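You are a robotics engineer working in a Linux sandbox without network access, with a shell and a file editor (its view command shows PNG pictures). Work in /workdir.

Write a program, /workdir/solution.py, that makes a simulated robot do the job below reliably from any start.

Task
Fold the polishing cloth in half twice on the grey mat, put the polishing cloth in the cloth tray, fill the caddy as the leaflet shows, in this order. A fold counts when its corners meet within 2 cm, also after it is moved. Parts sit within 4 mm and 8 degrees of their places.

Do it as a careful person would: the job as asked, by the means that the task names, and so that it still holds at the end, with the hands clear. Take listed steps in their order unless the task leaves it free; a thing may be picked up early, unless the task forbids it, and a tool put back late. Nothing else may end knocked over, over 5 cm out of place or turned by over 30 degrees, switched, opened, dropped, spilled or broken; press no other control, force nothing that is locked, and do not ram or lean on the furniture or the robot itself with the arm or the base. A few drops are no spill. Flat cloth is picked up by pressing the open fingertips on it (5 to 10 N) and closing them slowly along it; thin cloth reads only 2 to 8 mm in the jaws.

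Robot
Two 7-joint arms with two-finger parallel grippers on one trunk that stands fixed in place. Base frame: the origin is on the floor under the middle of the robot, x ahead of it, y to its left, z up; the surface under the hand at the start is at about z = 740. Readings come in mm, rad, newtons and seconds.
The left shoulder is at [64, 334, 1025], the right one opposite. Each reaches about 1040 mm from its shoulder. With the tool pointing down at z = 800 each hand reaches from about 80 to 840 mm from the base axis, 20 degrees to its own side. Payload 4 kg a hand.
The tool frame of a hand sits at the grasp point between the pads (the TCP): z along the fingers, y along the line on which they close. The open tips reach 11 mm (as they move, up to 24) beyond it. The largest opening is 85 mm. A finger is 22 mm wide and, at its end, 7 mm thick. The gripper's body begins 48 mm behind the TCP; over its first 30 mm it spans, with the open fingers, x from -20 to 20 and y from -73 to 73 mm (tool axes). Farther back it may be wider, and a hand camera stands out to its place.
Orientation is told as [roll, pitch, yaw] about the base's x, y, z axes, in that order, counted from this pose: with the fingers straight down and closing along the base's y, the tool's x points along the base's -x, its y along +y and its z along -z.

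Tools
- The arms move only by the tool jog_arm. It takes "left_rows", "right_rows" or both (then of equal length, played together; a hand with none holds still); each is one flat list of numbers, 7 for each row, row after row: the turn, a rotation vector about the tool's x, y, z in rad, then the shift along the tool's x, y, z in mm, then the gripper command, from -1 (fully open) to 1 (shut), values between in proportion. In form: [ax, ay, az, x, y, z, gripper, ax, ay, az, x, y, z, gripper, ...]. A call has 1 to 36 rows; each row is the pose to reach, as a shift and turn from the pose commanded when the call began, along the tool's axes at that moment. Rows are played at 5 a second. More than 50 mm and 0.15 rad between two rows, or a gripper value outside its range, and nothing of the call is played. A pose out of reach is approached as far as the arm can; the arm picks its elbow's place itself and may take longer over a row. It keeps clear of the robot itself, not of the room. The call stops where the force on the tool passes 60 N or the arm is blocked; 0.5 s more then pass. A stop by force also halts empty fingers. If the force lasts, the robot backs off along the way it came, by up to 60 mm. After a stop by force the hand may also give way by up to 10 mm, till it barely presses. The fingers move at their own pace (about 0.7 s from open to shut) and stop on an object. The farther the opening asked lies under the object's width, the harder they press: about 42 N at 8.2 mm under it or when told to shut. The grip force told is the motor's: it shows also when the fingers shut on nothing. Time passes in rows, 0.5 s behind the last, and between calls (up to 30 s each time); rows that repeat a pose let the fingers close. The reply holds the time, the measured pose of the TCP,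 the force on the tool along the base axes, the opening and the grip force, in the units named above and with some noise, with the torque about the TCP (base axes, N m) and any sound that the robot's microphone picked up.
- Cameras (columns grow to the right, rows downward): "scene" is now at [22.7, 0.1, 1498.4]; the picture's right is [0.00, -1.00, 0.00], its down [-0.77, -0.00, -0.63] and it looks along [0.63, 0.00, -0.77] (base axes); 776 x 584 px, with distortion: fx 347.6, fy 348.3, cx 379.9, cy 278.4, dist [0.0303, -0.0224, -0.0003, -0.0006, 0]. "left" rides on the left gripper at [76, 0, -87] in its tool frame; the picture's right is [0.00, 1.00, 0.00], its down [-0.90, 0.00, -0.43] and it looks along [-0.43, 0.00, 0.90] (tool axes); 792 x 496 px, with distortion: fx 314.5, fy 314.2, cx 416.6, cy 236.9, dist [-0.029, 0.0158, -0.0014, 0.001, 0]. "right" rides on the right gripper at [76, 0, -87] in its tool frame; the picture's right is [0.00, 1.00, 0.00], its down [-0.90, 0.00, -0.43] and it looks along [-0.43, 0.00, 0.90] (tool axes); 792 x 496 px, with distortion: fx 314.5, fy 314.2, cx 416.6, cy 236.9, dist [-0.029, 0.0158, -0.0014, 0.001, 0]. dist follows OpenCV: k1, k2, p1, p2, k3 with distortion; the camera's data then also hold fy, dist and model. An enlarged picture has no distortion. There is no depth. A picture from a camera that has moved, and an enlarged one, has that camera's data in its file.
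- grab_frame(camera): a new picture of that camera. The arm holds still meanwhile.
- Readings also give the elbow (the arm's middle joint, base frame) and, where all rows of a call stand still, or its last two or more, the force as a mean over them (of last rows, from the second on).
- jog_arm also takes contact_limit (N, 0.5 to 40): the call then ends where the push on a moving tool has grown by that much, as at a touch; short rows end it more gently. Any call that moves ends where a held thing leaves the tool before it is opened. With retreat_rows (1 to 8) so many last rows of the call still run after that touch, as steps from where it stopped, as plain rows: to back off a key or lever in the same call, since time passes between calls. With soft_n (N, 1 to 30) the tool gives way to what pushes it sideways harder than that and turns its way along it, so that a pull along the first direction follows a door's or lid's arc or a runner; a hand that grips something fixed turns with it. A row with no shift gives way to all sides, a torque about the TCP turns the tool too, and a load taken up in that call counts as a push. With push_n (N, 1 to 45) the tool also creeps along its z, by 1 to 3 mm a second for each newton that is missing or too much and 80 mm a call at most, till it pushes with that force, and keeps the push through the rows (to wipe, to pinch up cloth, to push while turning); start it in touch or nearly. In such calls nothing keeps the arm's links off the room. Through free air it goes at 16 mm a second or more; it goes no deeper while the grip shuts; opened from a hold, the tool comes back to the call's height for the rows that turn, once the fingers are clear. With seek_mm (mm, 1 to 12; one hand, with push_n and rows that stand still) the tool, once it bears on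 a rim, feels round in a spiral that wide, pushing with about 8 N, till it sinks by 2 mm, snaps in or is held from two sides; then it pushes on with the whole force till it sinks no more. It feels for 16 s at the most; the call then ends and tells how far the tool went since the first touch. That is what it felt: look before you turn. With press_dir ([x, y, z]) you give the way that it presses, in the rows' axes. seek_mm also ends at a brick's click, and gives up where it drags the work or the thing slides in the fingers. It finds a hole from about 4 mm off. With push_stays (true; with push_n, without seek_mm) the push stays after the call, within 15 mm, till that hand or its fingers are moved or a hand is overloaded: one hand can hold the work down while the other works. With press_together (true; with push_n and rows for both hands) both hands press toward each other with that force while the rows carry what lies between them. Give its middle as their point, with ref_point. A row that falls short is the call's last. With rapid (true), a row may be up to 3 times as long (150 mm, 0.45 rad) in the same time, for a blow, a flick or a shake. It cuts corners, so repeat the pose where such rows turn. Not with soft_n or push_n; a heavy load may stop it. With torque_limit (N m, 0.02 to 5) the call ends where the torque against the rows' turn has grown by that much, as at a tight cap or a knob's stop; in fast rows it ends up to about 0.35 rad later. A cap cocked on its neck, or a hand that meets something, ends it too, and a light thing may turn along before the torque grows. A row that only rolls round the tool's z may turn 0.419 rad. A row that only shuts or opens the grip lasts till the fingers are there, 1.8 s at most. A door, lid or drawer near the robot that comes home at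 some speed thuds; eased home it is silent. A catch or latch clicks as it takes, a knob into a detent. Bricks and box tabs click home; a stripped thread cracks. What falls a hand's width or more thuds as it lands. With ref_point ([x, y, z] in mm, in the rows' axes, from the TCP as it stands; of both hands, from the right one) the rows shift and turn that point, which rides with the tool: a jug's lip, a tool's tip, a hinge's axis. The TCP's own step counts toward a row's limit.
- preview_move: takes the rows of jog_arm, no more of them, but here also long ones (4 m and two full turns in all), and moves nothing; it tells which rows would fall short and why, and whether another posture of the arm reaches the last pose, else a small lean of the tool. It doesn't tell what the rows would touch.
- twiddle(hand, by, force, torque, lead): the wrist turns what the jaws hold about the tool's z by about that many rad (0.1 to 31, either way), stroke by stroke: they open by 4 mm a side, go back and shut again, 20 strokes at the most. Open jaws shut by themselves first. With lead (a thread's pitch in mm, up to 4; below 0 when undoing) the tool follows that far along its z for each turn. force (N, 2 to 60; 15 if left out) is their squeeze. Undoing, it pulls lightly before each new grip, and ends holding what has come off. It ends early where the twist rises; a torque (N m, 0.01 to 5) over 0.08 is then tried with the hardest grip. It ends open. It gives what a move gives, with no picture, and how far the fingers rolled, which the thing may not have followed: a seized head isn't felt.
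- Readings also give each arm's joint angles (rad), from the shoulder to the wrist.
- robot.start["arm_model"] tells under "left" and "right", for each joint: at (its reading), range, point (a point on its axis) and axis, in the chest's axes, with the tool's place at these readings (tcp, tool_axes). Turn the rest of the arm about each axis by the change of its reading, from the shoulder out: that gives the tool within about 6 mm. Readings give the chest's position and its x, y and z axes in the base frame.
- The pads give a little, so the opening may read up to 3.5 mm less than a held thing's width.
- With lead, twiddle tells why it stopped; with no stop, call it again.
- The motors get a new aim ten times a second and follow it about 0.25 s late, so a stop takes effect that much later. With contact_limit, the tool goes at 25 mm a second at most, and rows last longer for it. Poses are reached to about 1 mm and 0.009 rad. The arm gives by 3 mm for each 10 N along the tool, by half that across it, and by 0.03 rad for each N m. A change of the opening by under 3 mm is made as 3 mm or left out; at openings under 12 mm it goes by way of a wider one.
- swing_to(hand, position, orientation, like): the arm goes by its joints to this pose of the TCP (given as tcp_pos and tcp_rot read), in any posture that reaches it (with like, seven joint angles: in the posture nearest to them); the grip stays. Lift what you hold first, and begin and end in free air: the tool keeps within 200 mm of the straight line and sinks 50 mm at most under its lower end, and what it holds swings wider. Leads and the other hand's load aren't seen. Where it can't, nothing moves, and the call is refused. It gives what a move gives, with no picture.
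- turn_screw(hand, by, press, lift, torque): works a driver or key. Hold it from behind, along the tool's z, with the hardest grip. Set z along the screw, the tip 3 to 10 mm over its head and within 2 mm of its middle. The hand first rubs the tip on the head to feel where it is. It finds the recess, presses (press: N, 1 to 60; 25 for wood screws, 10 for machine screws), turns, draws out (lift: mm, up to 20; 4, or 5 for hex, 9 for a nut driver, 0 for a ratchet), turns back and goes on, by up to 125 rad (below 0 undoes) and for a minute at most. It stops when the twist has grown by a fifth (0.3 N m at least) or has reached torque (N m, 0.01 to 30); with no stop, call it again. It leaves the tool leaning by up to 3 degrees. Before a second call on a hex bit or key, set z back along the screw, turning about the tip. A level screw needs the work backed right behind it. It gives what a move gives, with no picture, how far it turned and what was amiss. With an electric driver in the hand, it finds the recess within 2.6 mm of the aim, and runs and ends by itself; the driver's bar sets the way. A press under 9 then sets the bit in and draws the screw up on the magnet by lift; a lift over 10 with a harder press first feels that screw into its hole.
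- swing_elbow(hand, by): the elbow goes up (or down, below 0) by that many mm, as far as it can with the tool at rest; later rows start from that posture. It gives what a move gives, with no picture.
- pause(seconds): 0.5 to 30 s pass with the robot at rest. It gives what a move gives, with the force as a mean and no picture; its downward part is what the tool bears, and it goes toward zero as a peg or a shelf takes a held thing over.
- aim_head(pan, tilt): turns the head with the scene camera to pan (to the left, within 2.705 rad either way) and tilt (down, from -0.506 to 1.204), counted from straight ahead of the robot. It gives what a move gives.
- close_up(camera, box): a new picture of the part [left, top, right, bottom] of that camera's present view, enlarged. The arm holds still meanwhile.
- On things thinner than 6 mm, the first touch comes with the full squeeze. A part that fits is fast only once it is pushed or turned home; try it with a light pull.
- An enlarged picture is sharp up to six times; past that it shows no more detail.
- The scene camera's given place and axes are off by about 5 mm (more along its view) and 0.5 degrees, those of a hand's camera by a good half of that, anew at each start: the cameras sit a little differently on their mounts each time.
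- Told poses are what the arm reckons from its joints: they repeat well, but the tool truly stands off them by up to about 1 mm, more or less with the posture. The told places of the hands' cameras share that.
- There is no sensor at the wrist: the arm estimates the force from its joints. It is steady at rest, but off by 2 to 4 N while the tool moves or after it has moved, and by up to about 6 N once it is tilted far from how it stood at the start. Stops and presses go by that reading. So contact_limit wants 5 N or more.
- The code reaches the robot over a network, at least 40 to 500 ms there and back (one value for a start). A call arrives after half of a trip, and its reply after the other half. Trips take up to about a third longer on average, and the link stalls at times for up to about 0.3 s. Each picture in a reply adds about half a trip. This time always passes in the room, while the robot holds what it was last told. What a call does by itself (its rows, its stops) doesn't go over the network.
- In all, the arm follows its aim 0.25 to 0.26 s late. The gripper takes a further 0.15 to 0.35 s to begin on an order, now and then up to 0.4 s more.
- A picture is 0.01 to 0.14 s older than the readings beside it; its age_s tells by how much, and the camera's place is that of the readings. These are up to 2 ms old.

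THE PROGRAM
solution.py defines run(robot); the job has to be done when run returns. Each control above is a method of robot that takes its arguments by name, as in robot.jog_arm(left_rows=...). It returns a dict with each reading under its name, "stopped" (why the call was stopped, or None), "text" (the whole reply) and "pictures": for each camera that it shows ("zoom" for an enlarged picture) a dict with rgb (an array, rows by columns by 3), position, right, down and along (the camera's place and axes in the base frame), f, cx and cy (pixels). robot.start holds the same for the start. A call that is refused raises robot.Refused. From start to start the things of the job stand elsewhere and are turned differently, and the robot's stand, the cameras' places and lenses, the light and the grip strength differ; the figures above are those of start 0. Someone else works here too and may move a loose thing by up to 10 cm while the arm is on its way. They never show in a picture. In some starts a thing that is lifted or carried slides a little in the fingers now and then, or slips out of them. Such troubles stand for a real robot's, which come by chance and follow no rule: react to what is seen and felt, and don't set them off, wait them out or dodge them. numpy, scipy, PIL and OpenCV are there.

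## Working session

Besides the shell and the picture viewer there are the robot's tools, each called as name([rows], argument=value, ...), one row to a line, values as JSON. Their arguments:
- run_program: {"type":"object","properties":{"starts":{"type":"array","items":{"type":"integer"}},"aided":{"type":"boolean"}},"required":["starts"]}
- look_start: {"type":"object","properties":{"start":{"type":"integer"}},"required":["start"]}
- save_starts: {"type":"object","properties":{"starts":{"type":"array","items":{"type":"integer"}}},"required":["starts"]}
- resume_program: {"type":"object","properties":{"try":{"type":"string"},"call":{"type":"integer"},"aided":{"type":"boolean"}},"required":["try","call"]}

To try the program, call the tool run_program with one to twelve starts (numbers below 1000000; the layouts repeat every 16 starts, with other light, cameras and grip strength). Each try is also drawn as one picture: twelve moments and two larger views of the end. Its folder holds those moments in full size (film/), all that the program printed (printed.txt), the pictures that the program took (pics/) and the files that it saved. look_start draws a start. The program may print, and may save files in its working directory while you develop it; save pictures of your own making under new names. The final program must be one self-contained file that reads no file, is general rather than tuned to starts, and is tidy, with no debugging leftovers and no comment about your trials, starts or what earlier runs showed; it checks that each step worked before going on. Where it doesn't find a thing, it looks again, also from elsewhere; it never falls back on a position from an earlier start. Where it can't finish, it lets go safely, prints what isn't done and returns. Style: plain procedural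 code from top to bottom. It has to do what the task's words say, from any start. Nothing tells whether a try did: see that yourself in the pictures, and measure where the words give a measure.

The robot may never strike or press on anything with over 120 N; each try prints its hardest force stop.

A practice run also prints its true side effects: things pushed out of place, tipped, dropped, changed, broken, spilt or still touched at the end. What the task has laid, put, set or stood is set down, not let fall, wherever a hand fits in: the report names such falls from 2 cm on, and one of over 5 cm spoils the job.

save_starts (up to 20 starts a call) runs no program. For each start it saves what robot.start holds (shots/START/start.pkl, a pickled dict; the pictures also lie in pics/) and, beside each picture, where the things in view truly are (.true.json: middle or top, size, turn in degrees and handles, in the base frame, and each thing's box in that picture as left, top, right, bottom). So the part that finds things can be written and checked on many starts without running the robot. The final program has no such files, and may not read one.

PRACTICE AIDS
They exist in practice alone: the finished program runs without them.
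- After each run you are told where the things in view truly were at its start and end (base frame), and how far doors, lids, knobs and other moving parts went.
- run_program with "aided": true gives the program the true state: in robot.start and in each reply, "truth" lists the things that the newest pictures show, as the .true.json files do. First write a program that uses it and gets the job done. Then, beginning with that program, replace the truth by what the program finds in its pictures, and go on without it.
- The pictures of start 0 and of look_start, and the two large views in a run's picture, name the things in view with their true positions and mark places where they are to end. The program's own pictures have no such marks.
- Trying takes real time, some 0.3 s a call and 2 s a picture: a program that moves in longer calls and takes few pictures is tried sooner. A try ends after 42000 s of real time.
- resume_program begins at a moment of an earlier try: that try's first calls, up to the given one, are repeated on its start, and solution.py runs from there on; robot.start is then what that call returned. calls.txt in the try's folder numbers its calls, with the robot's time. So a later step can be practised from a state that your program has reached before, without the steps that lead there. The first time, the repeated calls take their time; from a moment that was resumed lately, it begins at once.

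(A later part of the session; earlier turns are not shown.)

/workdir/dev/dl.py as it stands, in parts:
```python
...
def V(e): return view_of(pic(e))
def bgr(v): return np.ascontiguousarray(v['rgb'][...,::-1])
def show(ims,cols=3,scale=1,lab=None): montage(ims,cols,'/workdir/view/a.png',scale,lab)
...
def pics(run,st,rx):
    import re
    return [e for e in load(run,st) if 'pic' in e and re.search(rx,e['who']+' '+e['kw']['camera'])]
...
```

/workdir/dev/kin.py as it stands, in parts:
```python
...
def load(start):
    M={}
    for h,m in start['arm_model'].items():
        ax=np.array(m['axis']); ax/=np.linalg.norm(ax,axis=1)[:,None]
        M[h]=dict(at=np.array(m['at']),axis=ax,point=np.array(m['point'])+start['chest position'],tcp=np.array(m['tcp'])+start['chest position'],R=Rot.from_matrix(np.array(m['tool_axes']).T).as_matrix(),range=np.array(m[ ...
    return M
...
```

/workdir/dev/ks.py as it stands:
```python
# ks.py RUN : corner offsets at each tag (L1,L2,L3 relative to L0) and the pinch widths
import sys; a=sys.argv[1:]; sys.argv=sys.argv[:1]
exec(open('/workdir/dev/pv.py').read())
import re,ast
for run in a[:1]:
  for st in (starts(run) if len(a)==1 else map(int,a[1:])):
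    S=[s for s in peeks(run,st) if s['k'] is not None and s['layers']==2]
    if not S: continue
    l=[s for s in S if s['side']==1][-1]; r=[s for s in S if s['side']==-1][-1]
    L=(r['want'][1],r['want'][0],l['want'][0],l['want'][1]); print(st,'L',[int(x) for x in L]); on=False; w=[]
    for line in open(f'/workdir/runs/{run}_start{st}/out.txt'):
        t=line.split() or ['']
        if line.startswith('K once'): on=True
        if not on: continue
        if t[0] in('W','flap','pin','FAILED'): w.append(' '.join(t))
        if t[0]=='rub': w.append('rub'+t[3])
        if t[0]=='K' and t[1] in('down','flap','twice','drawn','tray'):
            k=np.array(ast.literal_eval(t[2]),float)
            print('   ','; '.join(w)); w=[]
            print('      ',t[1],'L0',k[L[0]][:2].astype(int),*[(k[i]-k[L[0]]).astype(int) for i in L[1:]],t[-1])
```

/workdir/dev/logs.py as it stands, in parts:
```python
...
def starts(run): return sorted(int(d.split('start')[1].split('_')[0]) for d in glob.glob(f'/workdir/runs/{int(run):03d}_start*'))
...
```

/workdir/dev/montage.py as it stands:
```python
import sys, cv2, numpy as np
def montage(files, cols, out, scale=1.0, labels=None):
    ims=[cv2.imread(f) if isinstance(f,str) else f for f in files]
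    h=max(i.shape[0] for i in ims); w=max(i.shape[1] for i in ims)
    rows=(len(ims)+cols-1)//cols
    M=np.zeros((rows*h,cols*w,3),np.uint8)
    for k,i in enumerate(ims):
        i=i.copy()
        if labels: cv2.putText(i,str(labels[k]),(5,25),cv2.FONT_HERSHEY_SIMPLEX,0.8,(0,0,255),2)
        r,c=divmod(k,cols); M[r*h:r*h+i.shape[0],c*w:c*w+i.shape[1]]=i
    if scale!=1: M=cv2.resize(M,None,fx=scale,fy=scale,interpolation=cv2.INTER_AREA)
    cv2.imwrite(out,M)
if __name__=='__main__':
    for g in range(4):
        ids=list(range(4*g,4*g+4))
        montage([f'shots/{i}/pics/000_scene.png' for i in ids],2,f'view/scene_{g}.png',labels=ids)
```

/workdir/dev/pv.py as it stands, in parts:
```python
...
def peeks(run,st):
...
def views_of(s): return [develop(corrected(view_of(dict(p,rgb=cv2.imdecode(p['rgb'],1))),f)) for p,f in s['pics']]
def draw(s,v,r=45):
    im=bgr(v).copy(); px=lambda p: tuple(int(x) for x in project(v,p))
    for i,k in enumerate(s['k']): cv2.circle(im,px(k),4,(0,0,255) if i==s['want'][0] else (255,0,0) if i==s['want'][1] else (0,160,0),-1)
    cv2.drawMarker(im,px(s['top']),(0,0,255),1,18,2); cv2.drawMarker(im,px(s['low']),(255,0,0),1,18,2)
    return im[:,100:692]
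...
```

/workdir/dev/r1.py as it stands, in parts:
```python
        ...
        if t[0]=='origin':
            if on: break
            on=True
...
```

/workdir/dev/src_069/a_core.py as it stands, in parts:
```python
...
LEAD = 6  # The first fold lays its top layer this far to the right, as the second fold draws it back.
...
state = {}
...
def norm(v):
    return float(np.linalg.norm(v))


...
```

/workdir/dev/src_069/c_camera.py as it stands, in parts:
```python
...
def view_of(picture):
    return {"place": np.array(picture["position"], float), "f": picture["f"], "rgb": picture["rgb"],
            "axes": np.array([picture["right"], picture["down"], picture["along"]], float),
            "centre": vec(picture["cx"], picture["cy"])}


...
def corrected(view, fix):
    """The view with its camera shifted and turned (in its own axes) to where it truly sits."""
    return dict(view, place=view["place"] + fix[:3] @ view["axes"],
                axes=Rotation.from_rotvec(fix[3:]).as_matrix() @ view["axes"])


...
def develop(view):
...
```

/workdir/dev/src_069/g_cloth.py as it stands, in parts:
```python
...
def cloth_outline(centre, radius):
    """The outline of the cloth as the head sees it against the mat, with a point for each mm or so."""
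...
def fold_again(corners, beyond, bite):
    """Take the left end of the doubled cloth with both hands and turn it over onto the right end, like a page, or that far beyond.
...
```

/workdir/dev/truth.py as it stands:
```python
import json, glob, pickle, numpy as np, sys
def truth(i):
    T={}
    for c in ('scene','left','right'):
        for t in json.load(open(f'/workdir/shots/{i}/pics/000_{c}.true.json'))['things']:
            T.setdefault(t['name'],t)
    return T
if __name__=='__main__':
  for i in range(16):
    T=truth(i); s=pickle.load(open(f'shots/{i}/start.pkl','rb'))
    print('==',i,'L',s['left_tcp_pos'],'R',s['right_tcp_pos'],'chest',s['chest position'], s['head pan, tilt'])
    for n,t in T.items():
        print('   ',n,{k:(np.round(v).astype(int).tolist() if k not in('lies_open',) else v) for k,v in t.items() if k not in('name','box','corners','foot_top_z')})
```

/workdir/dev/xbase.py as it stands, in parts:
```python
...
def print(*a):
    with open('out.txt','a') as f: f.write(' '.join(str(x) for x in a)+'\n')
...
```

```bash
cd /workdir
python dev/r1.py 069 | cut -c1-230; python dev/y2.py 069 | cut -c1-170
```

```text
069:1440 W3.6 W5.6 r1(d2 f6 c0[92,110,1] c1[9,-80,3]) W2.4 T352 l0(d4 f2) W0.0 W0.0 W1.6 T282 E[3,2,3] E[3,2,3] E[2,2,1] E[2,2,1]
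069:1443 W2.7 W3.2 r1(d1 f12 c0[11,55,1] c1[25,-105,2]) W2.4 T353 l0(d4 f1) W1.5 T279 E[5,3,5] E[5,3,5] E[5,3,5]
069:1444 W0.0 W7.6 W0.0 W2.0 r1(d2 f27 c0[-8,58,11] c1[20,-131,4]) W2.5 T370 l0(d1 f3) W2.0 T284 E[5,6,4] E[5,6,4] E[4,6,3] E[4,6,3]
069:1445 W2.7 W5.1 r1(d3 f17 c0[31,44,1] c1[0,-70,5]) W2.4 T361 l0(d4 f1) W1.4 LOST W3.7 T356 r2(d4 f2) W1.7 T301 E[10,11,17] E[10,11,17] E[11,11,16] E[3,18,22] E[3,18,22] l1(d4 f18) W1.4 T317 r0(d6 f1) W1.7 T296 E[25,4,43] E[25,4
069:1446 W2.9 W5.1 r1(d1 f16 c0[73,20,3] c1[25,-6,3]) W2.9 T300 E[10,26,91] l0(d3 f5) W1.9 T278 E[4,4,6] E[4,4,6] E[4,4,6]
069:1448 W2.3 W5.2 r1(d1 f5 c0[89,38,6] c1[33,-39,3]) W2.7 T321 l0(d1 f3) W1.7 T277 E[2,5,3] E[2,5,3] E[2,5,3]
069:1449 W2.5 W2.5 r1(d2 f16 c0[6,90,1] c1[-14,-71,4]) W2.5 T378 l0(d2 f1) W1.7 T276 E[2,4,5] E[2,4,5] E[2,4,5]
069:1451 W6.4 W5.2 r1(d2 f5 c0[21,-7,3] c1[-8,-57,4]) W2.4 T360 l0(d1 f2) W1.5 T286 E[1,4,3] E[1,4,3] E[1,4,1] E[1,4,1]
069:1452 W6.0 W6.8 r1(d38 f8 c0[47,-13,8] c1[55,-49,2]) W2.8 T320 l0(d1 f1) W2.0 T241 E[3,12,60] r3(d25 f6) W9.2 T289 E[2,2,2] E[2,2,2] E[2,2,2] E[2,2,2]
069:1453 W4.4 W3.7 r1(d0 f8 c0[83,82,29] c1[30,-16,4]) W2.4 T313 l0(d1 f4) W1.7 T286 E[4,5,2] E[4,5,2] E[4,5,2]
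069:1454 W2.9 W10.8 r1(d67 f21 c0[-22,114,1] c1[38,-85,5]) W2.5 T279 E[10,9,36] l3(d4 f10) W2.9 T334 r2(d2 f6) W2.5 T291 E[2,4,2] E[2,4,2] E[2,4,1] E[2,4,1]
069:1455 W2.5 W6.8 r1(d1 f7 c0[79,83,26] c1[9,-61,6]) W2.5 T348 l0(d2 f1) W2.0 T288 E[2,2,2] E[2,2,2] E[2,2,2]
069 1440 L0 [2] skew -20 land R ( 10, -9) L (-18,-19) | once R (  4,  1) L (  3, -4) | down (  4,  3) n 4 taut 282 W 1.6 2.4 [2.39,1.54,0.65] end 12
069 1443 L0 [2] skew  -6 land R (  9,-11) L ( -5,-12) | once R (  4, -1) L (  3, -4) | down (  3,  4) n 4 taut 279 W 1.5 2.4 [4.51,2.98,4.92] end 13
069 1444 L0 [2] skew -28 land R (  5,  7) L ( -2, -6) | once R (  3, -3) L ( -4, -9) | down (  4,  4) n 3 taut 284 W 1.7 2.5 [3.66,6.41,2.72] end 14
069 1445 L0 [3] skew  -5 land R ( 16,-18) L (-14,-13) | once R (  2,-10) L (  5,  0) | down (  0, -6) n 2 taut 299 W 2.0 1.7 [3,13,6] end 11
069 1446 L0 [2] skew  -5 land R (  9,  9) L (  4,  2) | once R (  8, -1) L ( -1, -7) | down (  8,  4) n 4 taut 278 W 1.9 2.9 [4.02,3.61,6.42] end 23
069 1448 L0 [2] skew -18 land R (  7,  2) L ( -7,-12) | once R (  1,  7) L (  4, -4) | down (  2,  8) n 5 taut 277 W 1.7 2.7 [2.32,5.2,2.77] end 21
069 1449 L0 [2] skew  -3 land R (  6,  8) L ( 22,  0) | once R (  0, -3) L (  3,-12) | down ( -1,  2) n 2 taut 276 W 1.7 2.5 [2.19,3.63,4.96] end 31
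069 1451 L0 [1] skew -268 land R (  1,290) L (  0,315) | once R (  4, -3) L (  4, -4) | down (  3, -2) n 8 taut 286 W 1.5 2.4 [0.67,3.53,0.58] end 16
069 1452 L0 [1] skew -20 land R (  8,  1) L ( -9,  8) | once R (  3,-11) L (  7,-29) | down (  2, -9) n 10 taut 289 W 1.5 2.0 [1.72,2.25,1.79] end 60
069 1453 L0 [0] skew -275 land R (  5,-305) L (-15,-312) | once R (-17,-310) L (-16,-312) | down (-42,-46) n 4 taut 286 W 1.7 2.4 [3.82,5.07,1.98] end 56
069 1454 L0 [1] skew   0 land R (  0, -3) L ( -6,-14) | once R (  3, -4) L ( -1, -8) | down (  3, -2) n 2 taut 291 W 1.4 2.2 [2.2,3.54,1.49] end 12
069 1455 L0 [2] skew -11 land R (  8, -7) L ( 49,-35) | once R ( 10,-10) L ( 48,-35) | down ( 10,-10) n 4 taut 288 W 0.0 2.5 [2.13,1.6,1.88] end 52
```

```bash
cd /workdir; python dev/ks.py 069 1446 1448 1449 1452 1453 1455 | cut -c1-170 | grep -v '^ *$'
```

```text
1446 L [2, 1, 0, 3]
    W 2 6.10; W 2 4.80; W 3.20 4.00
       down L0 [ -29 -162] [8 4 5] [11 52 31] [27 61 24] 70.90
    flap 0
       flap L0 [ -29 -162] [7 4 4] [ 1  2 25] [19  0 24] 30.60
    pin [1.6, 2.9, 7.1]; flap 0
       flap L0 [ -30 -164] [9 2 2] [-5 -9 16] [-8 -5 21] 26.40
       twice L0 [ -30 -164] [9 2 2] [-5 -9 16] [-8 -5 21] 26.40
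    W 4 4.50
       drawn L0 [ 49 251] [10  3  3] [ 2 -1 24] [ 4  1 29] 29.30
    rub[7,9,0]; rub[8,12,0]; rub[8,11,0]; rub[8,11,0]
       tray L0 [ 50 251] [10  6  1] [-2 -5 13] [-1 -4 19] 23.30
1448 L [2, 1, 0, 3]
    W 2 7.10; W 2 4.00; W 4.80 3.60
       down L0 [ -21 -179] [2 8 6] [23 61 43] [15 68 32] 78.10
    flap 0
       flap L0 [ -21 -179] [2 8 7] [15  5 12] [-1 22 12] 25.10
    pin [-1.5, 3.1, 11.8]; flap 0
       flap L0 [ -24 -176] [ 0 -2  6] [ 10 -20   3] [  4 -13  11] 22.60
       twice L0 [ -24 -176] [ 0 -2  6] [ 10 -20   3] [  4 -13  11] 22.60
    W 4 7.10
       drawn L0 [ 17 261] [ 2 -5  6] [ 14 -18   5] [ 12 -15  12] 23.30
    rub[1,16,0]
       tray L0 [ 17 261] [ 1 -5  7] [ 13 -16   5] [ 5 -4 11] 21.20
1449 L [2, 1, 0, 3]
    W 2 11.50; W 2 7.30; W 11.50 6.70
       down L0 [ -11 -152] [-1  2  8] [ 3 48 37] [21 92  8] 94.70
    flap 154
       flap L0 [ -11 -152] [-1  2  9] [-1  6 21] [28 80  9] 85.20
    pin [-0.2, -0.1, 7.1]; flap 0
       flap L0 [ -11 -152] [2 5 2] [-11  -6  10] [  2 -81   5] 86.10
    rub[3,25,0]; rub[7,25,0]; rub[-0,39,0]; rub[-43,-0,0]; rub[32,0,0]; rub[20,12,0]
       twice L0 [ -15 -148] [4 9 1] [-8  3  7] [-10 -12  13] 27.90
    W 4 6.40
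       drawn L0 [ 63 256] [4 5 2] [-4  1 20] [ 2 -6 29] 29.70
    rub[-0,9,0]; rub[-26,-0,0]; rub[12,0,0]; rub[0.1,-6.99,0]
       tray L0 [ 63 256] [-8  9  2] [-26   2  10] [-26  -1  17] 31.10
1452 L [1, 0, 3, 2]
    W 2 5.50; W 2 7.20; W 4.00 4.80
       down L0 [  18 -140] [ 2 -9  2] [30 29 15] [21 48 46] 74.50
    flap 0
       flap L0 [  18 -140] [-1 -8  1] [28 20  5] [  8 -16  18] 43.20
    pin [0.2, 3.4, 7.8]; flap 0
       flap L0 [  18 -140] [-1 -8  1] [28 21  4] [ 10 -36   7] 59.80
    rub[1,29,0]; rub[-11,0,0]
       twice L0 [  17 -140] [-2 -7  1] [21 46  4] [-11  -3   5] 58.50
    W 4 13.20
       drawn L0 [ 98 267] [-2 -5  2] [17 50  4] [-10   0   6] 58.20
       tray L0 [ 98 267] [-2 -5  1] [18 51  4] [-10   1   4] 59.50
1453 L [0, 1, 2, 3]
    W 2 10.90; W 2 13.60; W 10.50 4.80
       down L0 [  23 -117] [-42 -46 -39] [-42 -48 -45] [-15  37 -16] 93.80
    flap 169
       flap L0 [ -17 -172] [-4  9  4] [-3  7 -1] [22 86  5] 88.90
    pin [-0.8, 2.3, 11.6]; flap 177
       flap L0 [ -21 -173] [-2 10  2] [ 1  8 -2] [93 88  2] 128.10
    pin [-4.3, 3.4, 11.6]; flap 184
       flap L0 [ -22 -173] [-1 10  2] [ 2  8 -2] [94 87  2] 128.10
    FAILED fold_cloth the second fold is far out; W 1 2.70; W 1 1.70; W 1 4.80; W 1 1.70 2.00; rub[-9,1,0]; W 2 6.50; W 2 4.40; W 5.40 4.10
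       down L0 [   0 -151] [  9   2 -11] [22 48 22] [25 64 23] 72.50
    flap 0
       flap L0 [  -4 -152] [10  1 -7] [19  0 -1] [14  0  4] 19.00
    pin [-2.1, 2.0, 5.7]; flap 33
       flap L0 [  -5 -157] [ 9 -2 -6] [ 26 -29  -6] [ 36 -53 -10] 64.80
    rub[-2,26,0]; rub[-8,-1,0]; rub[8,12,0]; rub[6,26,0]; rub[3,36,0]; rub[19,4,0]
       twice L0 [  -8 -136] [ 1 23 -4] [13 -8 -7] [ 19 -35 -10] 61.00
    W 4 10.50
       drawn L0 [ 90 258] [-1 23 -4] [13 -7 -7] [ 20 -29  -7] 56.20
       tray L0 [ 90 258] [-1 23 -4] [13 -7 -7] [ 20 -29  -7] 56.20
1455 L [2, 1, 0, 3]
    W 2 4.80; W 2 8.50; W 2.80 4.50
       down L0 [ -29 -172] [ 10 -10   5] [54 53 21] [22 73 39] 90.50
    flap 7
       flap L0 [ -29 -172] [ 10 -10   5] [46 33  4] [ 5 28 36] 56.80
    pin [-1.5, 1.1, 14.8]; flap 0
       flap L0 [ -29 -172] [ 10 -11   5] [40 23  4] [-9 16  9] 49.70
    rub[5.6,-0.33,0]; rub[-1,-17,0]
       twice L0 [ -29 -172] [ 10 -11   5] [41 17  4] [-6  1 10] 50.00
    W 4 4.80
       drawn L0 [ 84 247] [ 11 -12   4] [47 22  4] [ 5 10 10] 52.00
       tray L0 [ 84 247] [ 11 -12   5] [47 22  4] [ 5 10 10] 52.00
```

```bash
cd /workdir; cat dev/pv.py | cut -c1-200; grep -E '^(P |errors|moved|W |K flat|K once|FAILED|LOST)' runs/069_start1455/out.txt | sed -n '5,24p' | cut -c1-130
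```

```text
# pv.py RUN ST:N,ST:N.. | all  [filter expr] : peek pictures with truth (dots) and estimates (crosses)
exec(open('/workdir/dev/dl.py').read())
import pickle
def peeks(run,st):
    out=[]; L={e['n']:e for e in load(run,st) if 'pic' in e}
    try: f=open(f'/workdir/runs/{run}_start{st}/peeks.pkl','rb')
    except FileNotFoundError: return []
    while True:
        try: s=pickle.load(f)
        except EOFError: break
        P=[L[n] for n in sorted(L) if n<=s['n'] and L[n]['kw'].get('camera')==s['hand']][-2:]
        s.update(st=st,run=run,pics=[(g['pic'],g['fix'][s['hand']]) for g in P]); out.append(s)
    return out
def views_of(s): return [develop(corrected(view_of(dict(p,rgb=cv2.imdecode(p['rgb'],1))),f)) for p,f in s['pics']]
def draw(s,v,r=45):
    im=bgr(v).copy(); px=lambda p: tuple(int(x) for x in project(v,p))
    for i,k in enumerate(s['k']): cv2.circle(im,px(k),4,(0,0,255) if i==s['want'][0] else (255,0,0) if i==s['want'][1] else (0,160,0),-1)
    cv2.drawMarker(im,px(s['top']),(0,0,255),1,18,2); cv2.drawMarker(im,px(s['low']),(255,0,0),1,18,2)
    return im[:,100:692]
if __name__=='__main__' and len(sys.argv)>2:
    run=sys.argv[1]; S=[]
    if sys.argv[2]=='all': S=[s for st in starts(run) for s in peeks(run,st) if eval(sys.argv[3])]
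    else:
        for a in sys.argv[2].split(','):
            st,n=a.split(':'); S+=[s for s in peeks(run,int(st)) if s['n']==int(n.rstrip('lr')) and (n[-1].isdigit() or s['hand'][0]==n[-1])]
    show([draw(s,v) for s in S for v in views_of(s)],cols=4,scale=0.62,lab=[f"{s['st']}:{s['n']}{s['hand'][0]}" for s in S for _ in (0,1)])
K flat [[249,154,45],[261,-144,61],[-10,-171,1],[-21,142,1]] 67.00 417.90
FAILED carry the cloth slipped
moved left [9,0,0] None
moved right [-8,-1,0] 32
P l 2 [-12,143,4] [-12,141] err [-50,36,2] [-0.72,-0.7] mem [-2.47,-0.7] rel [[49,-35,1],[0,-320,5],[-8,-313,0],[0,0,0]] [0, 3] 32
P r 2 [-12,-180,7] [-21,-173] err [-0.97,-1.7,1] [-1.47,-1.7] mem [0.53,0.3] rel [[57,278,1],[8,-7,5],[0,0,0],[8,313,0]] [1, 2] 32
errors [2,-10,0] [-6.44,3.09,0]
P l 2 [-12,143,6] [-12,141] err [-49,36,4] [0.03,-0.7] mem [-0.72,-0.7] rel [[49,-35,1],[1,-325,6],[-8,-313,0],[0,0,0]] [0, 3] 325
P r 2 [-11,-184,7] [-22,-173] err [-0.22,-0.7,0] [-1.97,-2.2] mem [-1.47,-1.7] rel [[57,278,1],[9,-12,6],[0,0,0],[8,313,0]] [1, 2]
errors [2,-10,0] [-9,7,0]
P l 2 [-12,143,5] [-12,141] err [-49,36,3] [0.03,-0.7] mem [0.03,-0.7] rel [[49,-35,1],[-3,-324,5],[-13,-314,0],[0,0,0]] [0, 3] 32
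P r 2 [-15,-183,7] [-26,-173] err [-0.47,-0.95,1] [-1.47,-0.7] mem [3.03,-1.2] rel [[62,279,1],[10,-10,5],[0,0,0],[13,314,0]] [1, 
errors [2,-10,0] [-9,6,0]
P l 2 [-12,144,5] [-12,141] err [-49,37,3] [-0.97,-0.7] mem [-0.97,-0.7] rel [[48,-35,1],[-8,-325,5],[-18,-315,0],[0,0,0]] [0, 3] 
P r 2 [-19,-183,7] [-30,-174] err [-0.72,-0.2,1] [-1.47,-0.7] mem [2.53,0.3] rel [[66,280,1],[10,-10,5],[0,0,0],[18,315,0]] [1, 2]
errors [2,-11,0] [-9,6,0]
K once [[37,107,2],[-19,-183,6],[-29,-173,1],[-11,142,1]] 36.00 325.10
W 2 4.80
W 2 8.50
W 2.80 4.50
```

```bash
cd /workdir; cat > dev/t1.py <<'E'
import sys; sys.argv=sys.argv[:1]
exec(open('/workdir/dev/pv.py').read())
ims=[];lab=[]
for run,st in (('069',1455),('069',1452)):
    S=[s for s in peeks(run,st) if s['layers']==2 and s['side']==1]
    s=S[-1]
    for v in views_of(s): ims.append(draw(s,v)); lab.append(f"{st}:{s['n']}")
    e=pics(run,st,'cloth_outline<fold_again')[-2]; ims.append(bgr(V(e))); lab.append('once')
    s=[s for s in peeks(run,st) if s['layers']==4][-1]
    ims.append(draw(s,views_of(s)[1])); lab.append('tray')
show(ims,4,0.6,lab)
E
python dev/t1.py
```

```text
(no output)
```

View /workdir/view/a.png

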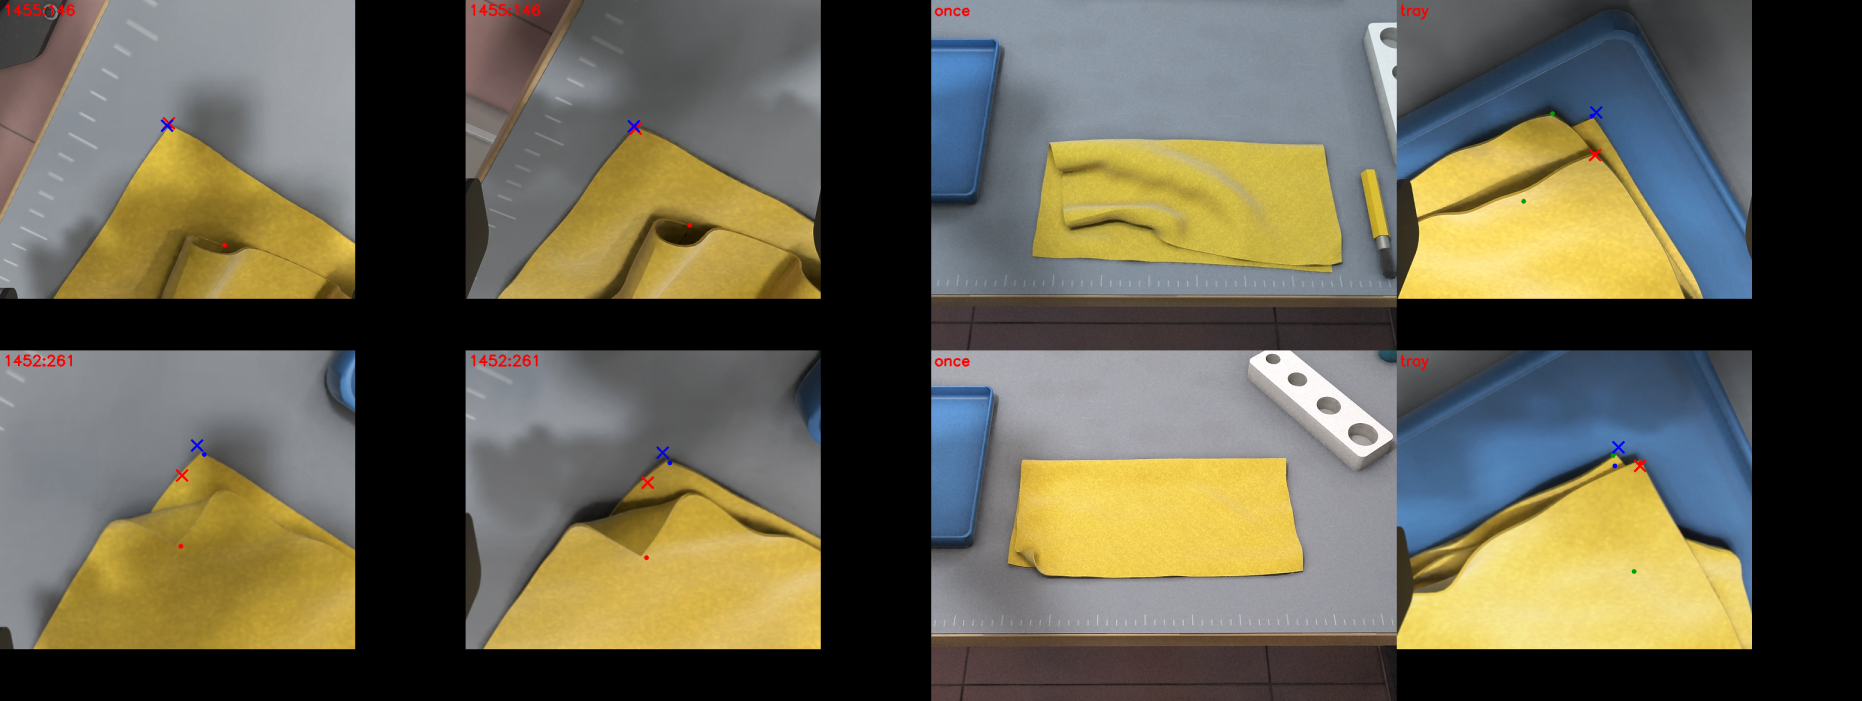

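```bash
cd /workdir; cat > dev/t2.py <<'E'
import sys; a=sys.argv[1:]; sys.argv=sys.argv[:1]
exec(open('/workdir/dev/pv.py').read())
ims=[];lab=[]
for x in a:
    run,st=x.split(':'); st=int(st)
    P=pics(run,st,'(^fold_again.*scene|stray_edges|left_behind)')[:5]
    P+=P[-1:]*(5-len(P))
    for e in P:
        v=V(e); im=bgr(v)
        if v['axes'][1][2]>0: im=np.ascontiguousarray(im[::-1,::-1])
        ims.append(cv2.resize(im,(776,584))); lab.append(f"{st} #{e['n']}")
show(ims,5,0.42,lab)
E
python dev/t2.py 069:1449 069:1453 069:1446 069:1448 069:1440
```

```text
(no output)
```

View /workdir/view/a.png

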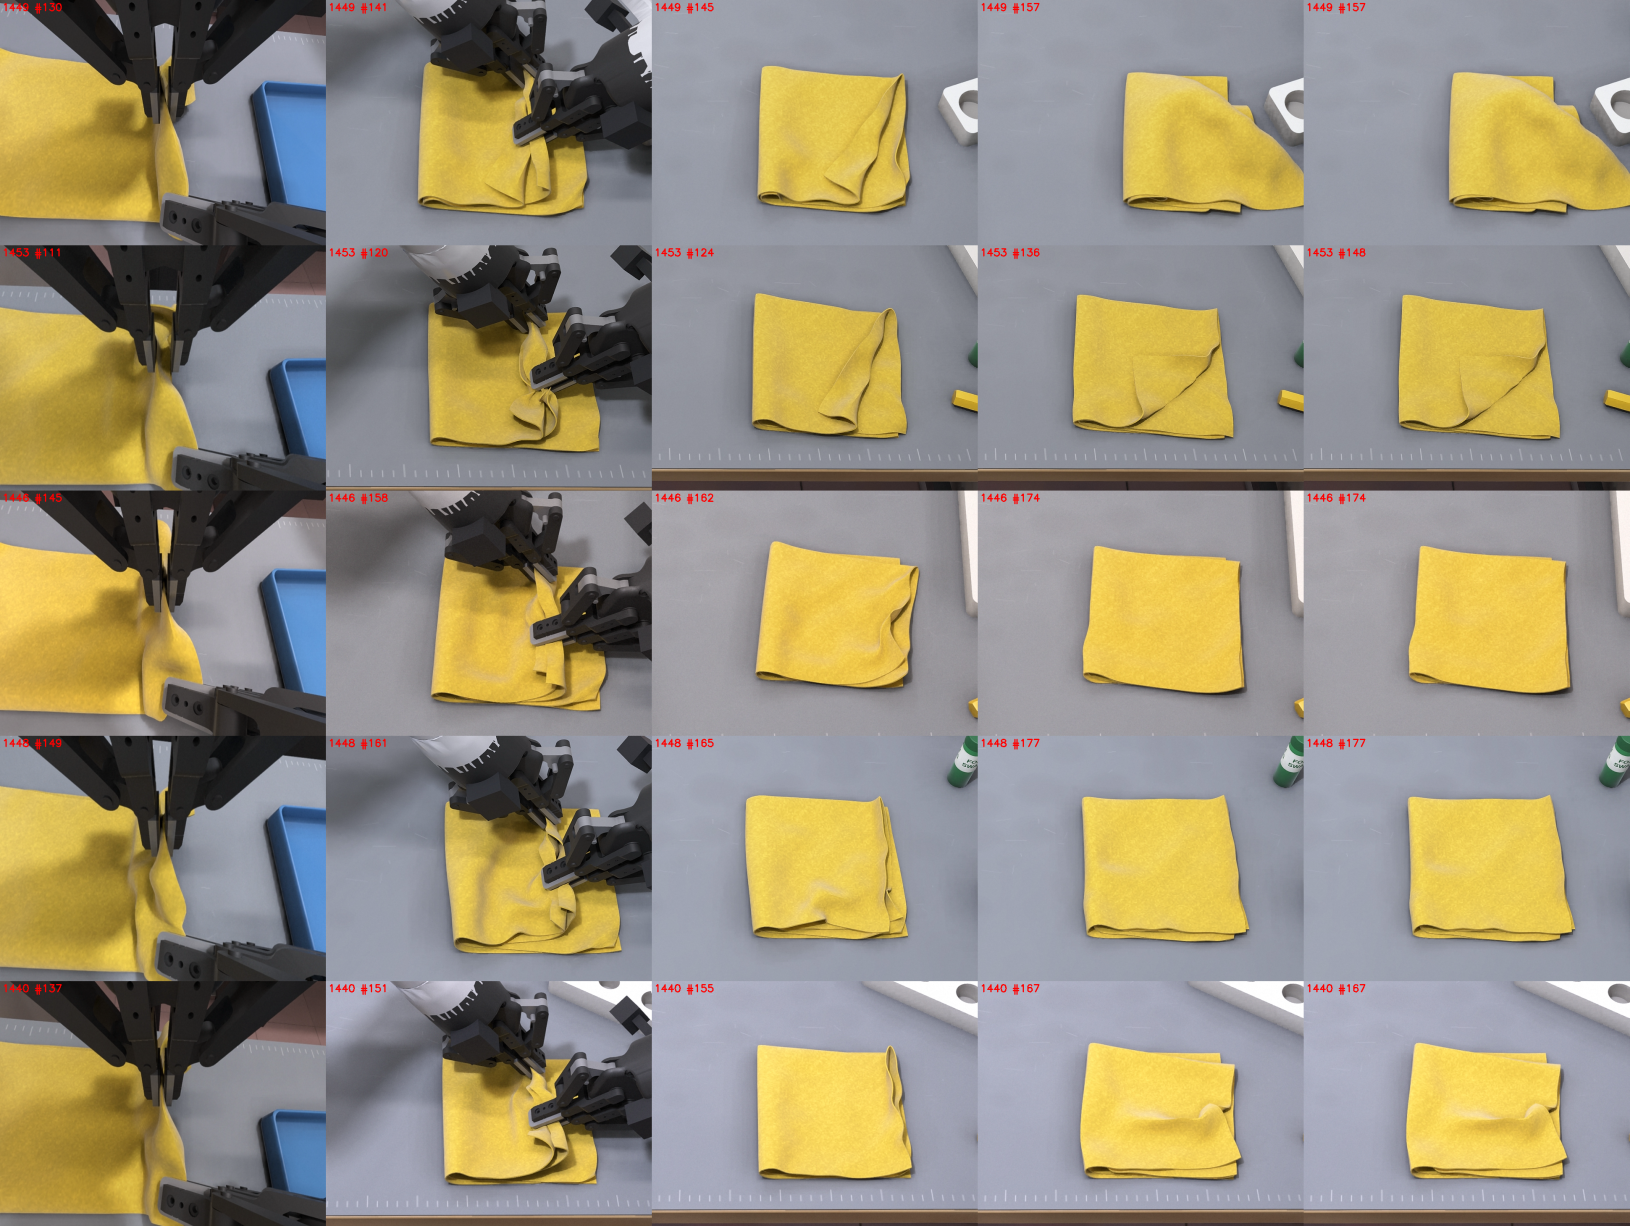

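```bash
cd /workdir; cat > dev/v1.py <<'E'
# v1.py RUN.. : cache what the checks could see
import sys; a=sys.argv[1:]; sys.argv=sys.argv[:1]
exec(open('/workdir/dev/pv.py').read())
import ast
TRUTH={}
def note(*a): pass
def tag(*a): pass
out=[]
for run in a:
  for st in starts(run):
    L=load(run,st); S=[s for s in peeks(run,st) if s['k'] is not None]
    k=None; scenes=[]
    for e in L:
        for t in e['r'].get('truth') or []:
            if t['name']=='polishing cloth': k=np.array(t['own_corners'])
        if 'pic' in e and e['kw']['camera']=='scene' and any(w in e['who'] for w in('folded_outline','stray_edges','cloth_outline<fold_again')):
            scenes.append(dict(n=e['n'],who=e['who'],k=k,pic=e['pic'],fix=e['fix']['scene'],state=e['state']))
    sts={e['n']:e['state'] for e in L}
    for s in S: s['state']=sts[s['n']]
    out.append(dict(run=run,st=st,peeks=S,scenes=scenes))
for run in a: pickle.dump([o for o in out if o['run']==run],open(f'/workdir/dev/v1_{run}.pkl','wb'))
E
python dev/v1.py 042 064 067 068 069; ls -la dev/v1_*.pkl
cat > dev/v2.py <<'E'
import sys; a=sys.argv[1:]; sys.argv=sys.argv[:1]
exec(open('/workdir/dev/pv.py').read())
TRUTH={}
def note(*a): pass
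def tag(*a): pass
def sv(s): return develop(corrected(view_of(dict(s['pic'],rgb=cv2.imdecode(s['pic']['rgb'],1))),s['fix']))
def tries(runs):
    for run in runs:
        yield from pickle.load(open(f'/workdir/dev/v1_{run}.pkl','rb'))
E
cat > dev/v3.py <<'E'
exec(open('/workdir/dev/v2.py').read())
R=[]
for o in tries(a):
    T=[s for s in o['peeks'] if s['layers']==4]
    if not T or T[-1]['hand']!='left': continue
    s=T[-1]; state.update(pickle.loads(s['state'])); k=s['k']
    n2=max(p['n'] for p in o['peeks'] if p['layers']==2)
    M=[p for p in T if p['hand']=='right' and p['n']>n2]; N=[p for p in T if p['hand']=='left' and p['n']>n2]
    sc=[c for c in o['scenes'] if c['n']>s['n']]
    if not sc: continue
    v=sv(sc[0]); look=lambda *x: v; ol=cloth_outline(0,0)
    rect=cv2.minAreaRect(ol[:,:2].astype(np.float32)); fill=cv2.contourArea(ol[:,:2].astype(np.float32))/np.prod(rect[1])
    near=ol[np.linalg.norm((ol-s['top'])[:,:2],axis=1)<45]; env=near.min(axis=0)
    R.append((cdist(k,k).max(),f"{o['st']} end {cdist(k,k).max():4.0f} xy {cdist(k[:,:2],k[:,:2]).max():3.0f} z {np.ptp(k[:,2]):2.0f} | mat {len(M)} e{norm((M[0]['top']-M[0]['corner'])[:2]) if M else 0:3.0f} z{M[-1]['top'][2]-740 if M else 0:3.0f} tray {len(N)} e{norm((N[0]['top']-N[0]['low'])[:2]):3.0f} top z {s['top'][2]-744:3.0f} env {(s['top']-env)[:2].round().astype(int)} low {(s['top']-s['low'])[:2].round().astype(int)} sides {np.sort(rect[1]).round().astype(int)} fill {fill:.3f}"))
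for r in sorted(R): print(r[1])
E
python dev/v3.py 064 067 068 069
```

```text
-rw-r--r-- 1 agent agent 51203891 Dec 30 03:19 dev/v1_042.pkl
-rw-r--r-- 1 agent agent 56526494 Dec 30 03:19 dev/v1_064.pkl
-rw-r--r-- 1 agent agent 45154230 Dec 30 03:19 dev/v1_067.pkl
-rw-r--r-- 1 agent agent 60625675 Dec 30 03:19 dev/v1_068.pkl
-rw-r--r-- 1 agent agent 64919104 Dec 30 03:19 dev/v1_069.pkl
1415 end   11 xy   5 z 10 | mat 2 e 16 z 12 tray 1 e  5 top z  13 env [3 3] low [3 4] sides [161 167] fill 0.953
1445 end   11 xy   9 z  9 | mat 2 e 14 z 13 tray 2 e 21 top z  13 env [3 3] low [-3  5] sides [162 164] fill 0.890
1426 end   12 xy  11 z  9 | mat 3 e  7 z 12 tray 1 e  5 top z  12 env [4 2] low [-2 -4] sides [164 166] fill 0.933
1440 end   12 xy  11 z 10 | mat 2 e 11 z 13 tray 2 e 17 top z  13 env [10  9] low [7 8] sides [163 163] fill 0.949
1454 end   12 xy  11 z  7 | mat 1 e  8 z 13 tray 1 e 11 top z  13 env [5 7] low [-5 10] sides [164 176] fill 0.895
1443 end   13 xy  12 z 11 | mat 1 e 10 z 13 tray 1 e 10 top z  13 env [ 0 10] low [-2 10] sides [161 168] fill 0.910
1434 end   13 xy  10 z 12 | mat 4 e 13 z 13 tray 2 e 12 top z  13 env [5 1] low [-3  4] sides [161 169] fill 0.917
1413 end   13 xy  10 z 12 | mat 4 e 13 z 13 tray 1 e 11 top z  13 env [ 5 13] low [ 1 11] sides [166 167] fill 0.901
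1407 end   14 xy   8 z 11 | mat 1 e  1 z 13 tray 1 e 10 top z  13 env [4 9] low [ 2 10] sides [162 164] fill 0.918
1424 end   14 xy   4 z 14 | mat 1 e 12 z 13 tray 1 e  4 top z  13 env [7 4] low [2 4] sides [158 166] fill 0.903
1444 end   14 xy  10 z 14 | mat 1 e  5 z 13 tray 1 e 12 top z  13 env [ 6 11] low [ 0 12] sides [162 168] fill 0.915
1433 end   15 xy  13 z 10 | mat 1 e  4 z 13 tray 1 e 12 top z  13 env [ 3 12] low [ 0 12] sides [162 164] fill 0.926
1421 end   15 xy   8 z 13 | mat 1 e  1 z 13 tray 1 e  8 top z  13 env [2 5] low [0 8] sides [160 167] fill 0.916
1431 end   15 xy   9 z 13 | mat 2 e  6 z 13 tray 1 e  9 top z  13 env [4 6] low [2 8] sides [162 172] fill 0.911
1425 end   15 xy  10 z 13 | mat 1 e  4 z 13 tray 3 e 27 top z  13 env [ 5 14] low [ 2 10] sides [165 166] fill 0.912
1451 end   16 xy  12 z 12 | mat 2 e 11 z 13 tray 2 e 19 top z  13 env [ 3 11] low [-2 12] sides [159 162] fill 0.587
1416 end   17 xy   9 z 16 | mat 1 e  7 z 13 tray 1 e  4 top z  13 env [2 1] low [-3  3] sides [160 165] fill 0.933
1406 end   18 xy  11 z 16 | mat 2 e 16 z 13 tray 1 e 12 top z  13 env [ 3 13] low [ 4 11] sides [159 166] fill 0.911
1439 end   19 xy  16 z 13 | mat 4 e 17 z 13 tray 1 e  6 top z  13 env [5 3] low [ 6 -2] sides [166 167] fill 0.921
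1419 end   19 xy  14 z 15 | mat 2 e  5 z 13 tray 2 e 21 top z  13 env [5 5] low [-6  5] sides [163 169] fill 0.891
1392 end   19 xy   6 z 19 | mat 1 e  5 z 13 tray 3 e 15 top z  13 env [-1  4] low [0 5] sides [162 166] fill 0.929
1430 end   20 xy  19 z  7 | mat 2 e 10 z 13 tray 2 e 28 top z  13 env [ 1 14] low [-5 16] sides [164 171] fill 0.907
1423 end   21 xy  18 z 17 | mat 2 e 41 z 13 tray 1 e  9 top z  13 env [9 4] low [9 1] sides [159 165] fill 0.925
1448 end   21 xy  21 z 11 | mat 1 e  9 z 13 tray 2 e 14 top z  13 env [4 9] low [-8 12] sides [171 173] fill 0.898
1420 end   23 xy  22 z 12 | mat 2 e 23 z 13 tray 2 e 16 top z  13 env [5 9] low [8 0] sides [170 171] fill 0.903
1403 end   23 xy  21 z 12 | mat 2 e 19 z 13 tray 3 e 18 top z  13 env [-3 10] low [0 5] sides [167 170] fill 0.922
1438 end   23 xy  22 z  8 | mat 3 e 14 z 13 tray 3 e 16 top z  13 env [9 9] low [-4 12] sides [167 173] fill 0.903
1412 end   23 xy  13 z 21 | mat 2 e 12 z 10 tray 1 e 12 top z  13 env [ 4 11] low [ 5 11] sides [161 169] fill 0.909
1446 end   23 xy  16 z 19 | mat 1 e  9 z 13 tray 5 e 10 top z  13 env [5 5] low [2 4] sides [162 163] fill 0.942
1417 end   24 xy  13 z 22 | mat 2 e  6 z 13 tray 1 e 12 top z  13 env [ 6 14] low [ 6 10] sides [163 163] fill 0.931
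1404 end   25 xy  22 z 16 | mat 3 e 16 z 13 tray 2 e 17 top z  13 env [10 13] low [ 0 17] sides [169 171] fill 0.891
1436 end   30 xy  30 z 10 | mat 2 e 13 z  9 tray 2 e 12 top z  13 env [ 8 10] low [4 6] sides [170 173] fill 0.920
1449 end   31 xy  26 z 17 | mat 6 e 28 z 13 tray 3 e 29 top z  13 env [6 6] low [12 -2] sides [164 170] fill 0.840
1402 end   32 xy  23 z 28 | mat 2 e 24 z 13 tray 2 e 23 top z  13 env [17  6] low [18  0] sides [167 176] fill 0.885
1427 end   34 xy  34 z 11 | mat 4 e 13 z 13 tray 1 e  8 top z  13 env [12 19] low [8 3] sides [171 177] fill 0.855
1428 end   37 xy  36 z 11 | mat 1 e 12 z 13 tray 2 e 20 top z  13 env [ 7 16] low [ 6 -4] sides [174 177] fill 0.897
1405 end   42 xy  40 z 24 | mat 5 e 30 z 13 tray 1 e  0 top z  13 env [26 40] low [0 0] sides [161 180] fill 0.909
1455 end   52 xy  52 z 10 | mat 2 e 18 z 13 tray 1 e 11 top z  13 env [ 5 22] low [6 9] sides [166 174] fill 0.890
1453 end   56 xy  56 z  7 | mat 6 e 29 z  8 tray 1 e  4 top z  11 env [16 -1] low [-2 -3] sides [170 181] fill 0.889
1452 end   60 xy  59 z  4 | mat 2 e 32 z 10 tray 1 e  7 top z  10 env [-2  4] low [-6  5] sides [161 178] fill 0.886
1393 end   63 xy  62 z  7 | mat 4 e 52 z 13 tray 3 e 46 top z  13 env [25 23] low [26 10] sides [175 200] fill 0.811
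1395 end   73 xy  72 z 18 | mat 2 e 35 z 13 tray 1 e  0 top z  13 env [18 31] low [0 0] sides [163 168] fill 0.911
```

```bash
cd /workdir; for f in runs/0{28,39,42,64,67,68,69}_*/out.txt; do if grep -q 'FAILED fold_cloth' $f; then echo "$(echo $f | cut -c6-18): $(grep -E 'FAILED fold_cloth|^K tray|Timeout' $f | sed 's/FAILED fold_cloth //; s/^K tray.* /END /' | cut -c1-40 | tr '\n' ';')"; fi; done; sed -i 's/if on: break/if on: o.append("|| RESTART")/; s/if t\[0\]==.K. and t\[1\]==.flat.: break/if t[0]=="K" and t[1]=="flat": o.append("FLAT"); on=False\n        if t[0]=="FAILED": o.append("F:"+"_".join(t[3:6]))/' dev/r1.py;  python dev/r1.py 069 | grep -E '1445|1451|1453' | sed 's/E\(\[[0-9,]*\]\)\( E\[[0-9,]*\]\)*/E\1/g' | cut -c1-600
```

```text
028_start1349: the cloth slipped;the right elbow would come too near the ;END 23.40;
028_start1357: the corners of the second fold won't mee;the cloth slipped;a finger met something on its way to the;there is no place to put the dust blower;there is no place to put the dust blower;there is no place to put the dust blower;there is no place to put the dust blower;
028_start1358: the cloth slipped;END 14.00;
039_start1363: a layer of the cloth flipped over;END 34.20;
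039_start1364: the cloth slipped;END 53.40;
039_start1365: the cloth slipped;a finger met something on its way to the;a finger met something on its way to the;the fingers can't get hold of the cloth;the cloth slipped;END 22.40;
039_start1366: the right elbow would come too near the ;a finger met something on its way to the;END 13.00;
039_start1367: the cloth slipped;the cloth slipped;a layer of the cloth flipped over;a layer of the cloth flipped over;a layer of the cloth flipped over;END 22.50;
039_start1369: a layer of the cloth flipped over;a hand was stopped on its way to the clo;the cloth slipped;the cloth slipped;a finger met something on its way to the;a layer of the cloth flipped over;a hand was stopped on its way to the clo;
039_start1370: the fingers can't get hold of the cloth;a hand was stopped on its way to the clo;a finger met something on its way to the;the cloth lies against the tray;END 16.20;
039_start1372: a layer of the cloth flipped over;the cloth slipped;the cloth won't lie flat;END 22.50;
039_start1373: a layer of the cloth flipped over;the fingers can't get hold of the cloth;END 31.10;
042_start1378: a layer of the cloth flipped over;
042_start1383: a layer of the cloth flipped over;
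064_start1393: the cloth has come unfolded;
064_start1397: the corners of the second fold won't mee;
064_start1398: the corners of the first fold won't meet;
064_start1400: the second fold is far out;
067_start1410: the right elbow would come too near the ;
067_start1414: the right elbow would come too near the ;
069_start1451: the corners of the first fold won't meet;END 15.90;
069_start1452: the corners of the first fold won't meet;END 59.50;
069_start1453: the second fold is far out;END 56.20;
069:1445 W2.7 W5.1 r1(d3 f17 c0[31,44,1] c1[0,-70,5]) W2.4 T361 l0(d4 f1) W1.4 LOST W3.7 T356 r2(d4 f2) W1.7 T301 E[10,11,17] l1(d4 f18) W1.4 T317 r0(d6 f1) W1.7 T296 E[25,4,43] W2.0/2.4 T214 E[4,3,19] W9.5/2.0 T299 E[3,13,6] FLAT
069:1451 W6.4 W5.2 r1(d2 f5 c0[21,-7,3] c1[-8,-57,4]) W2.4 T360 l0(d1 f2) W1.5 T286 E[1,4,3] FLAT W2.4 W2.4 T315 l2(d18 f8) W2.0 T263 E[2,2,4] W1.5/1.5 T303 E[3,16,6] FLAT
069:1453 W4.4 W3.7 r1(d0 f8 c0[83,82,29] c1[30,-16,4]) W2.4 T313 l0(d1 f4) W1.7 T286 E[4,5,2] FLAT W2.7 W1.7 T138 E[25,14,76] r0(d3 f9) W4.8 T264 E[3,6,4] W1.7/2.0 T284 E[2,7,4] FLAT
```

```bash
cd /workdir; grep -E '^(survey|took|down|FAILED|seated dust|plan|caddy grip)' runs/069_start1448/out.txt | sed -n '/took cleaner/,$p' | cut -c1-150 | head -30; grep -h 'took dust' runs/069_*/out.txt | awk '{print $(NF-1),$NF}' | tr '\n' ';' | cut -c1-200
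```

```text
took cleaner bottle [476,-528,740] [0,0,1] 32.80 22.90
down cleaner bottle [0,0,0] [0,0,23] 32.80
down cleaner bottle [0,-1.2,0] [-0.58,-1.1,-0] 32.80
seated dust blower [0,2.08] -2889.44
survey [] [367,-434,768] -1.72 ['cle'] [630,-353,740] [0,0,1] [322,-348,748] [-0.11,-0.99,0] [535,-345,740] [0,0,1]
plan dust blower 22.15 0.55 1 0 [630,-353,799] [-0,-0.52,-0.85] [-0,-0.85,0.52]
took dust blower [634,-352,740] [0,0,1] 41.60 29.00
down dust blower [0,0,0] [-0.34,0.57,0.2] 41.60
seated dust blower [-1.83,0.88] 0.46
survey [] [366,-434,768] -1.72 ['cle'] [322,-348,748] [-0.11,-0.99,0] [535,-344,740] [0,0,1] [414,-525,754] [-0.54,0.82,0.2]
plan dust blower 21.02 0.55 1 0 [362,-451,799] [-0.14,-0.5,-0.85] [-0.22,-0.82,0.52]
took dust blower [365,-449,740] [0,0,1] 41.60 25.30
down dust blower [0,0,0] [-0,-0,18] 41.60
down dust blower [0.4,1.2,0] [1,1,17] 41.60
down dust blower [-0.4,-1.6,0] [-1,-2,18] 41.60
down dust blower [-0.8,1.2,0] [-0,1,17] 41.60
down dust blower [1,-1,0] [1,-1,17] 41.60
down dust blower [-1.4,-0.2,0] [-1,-0,17] 41.60
down dust blower [0,0,0] [-0.52,-0.27,-3.18] 41.60
seated dust blower [-1.37,0.86] 0.38
survey [] [366,-434,768] -1.71 ['cle'] [322,-348,748] [-0.12,-0.99,0] [535,-344,740] [0,0,1] [413,-526,754] [-0.52,0.83,0.2]
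plan dust blower 20.98 0.55 1 0 [362,-452,799] [-0.14,-0.5,-0.85] [-0.22,-0.82,0.52]
took dust blower [366,-450,740] [0,0,1] 41.60 25.50
down dust blower [0,0,0] [1,0,18] 41.60
seated dust blower [-0.69,0.15] 0.23
survey [] [366,-435,768] -1.72 ['cle'] [322,-348,748] [-0.11,-0.99,0] [535,-344,740] [0,0,1] [413,-528,754] [-0.5,0.85,0.2]
plan dust blower 21.01 0.55 1 0 [362,-453,799] [-0.14,-0.5,-0.85] [-0.22,-0.82,0.52]
took dust blower [365,-451,740] [0,0,1] 41.60 24.60
down dust blower [0,0,0] [0,0,19] 41.60
down dust blower [-0.6,-1,0] [-0.85,-1.22,-3.67] 41.60
42.00 25.00;41.70 28.90;42.30 17.80;42.20 22.10;41.60 22.80;41.60 23.00;41.60 29.00;41.60 25.30;41.60 25.50;41.60 24.60;41.20 24.90;41.60 24.90;41.60 25.40;41.60 25.10;41.60 25.40;41.20 24.70;41.60 24
```

```bash
cd /workdir; python - <<'E'
import sys; sys.argv=sys.argv[:1]
exec(open('/workdir/dev/dl.py').read())
P=pics('069',1448,'survey')
P=[e for e in P if 'fill_caddy' in e['who']][2:6]
show([bgr(V(e)) for e in P],4,0.5,[f"#{e['n']} {e['kw']['camera']}" for e in P])
E
```

```text
(no output)
```

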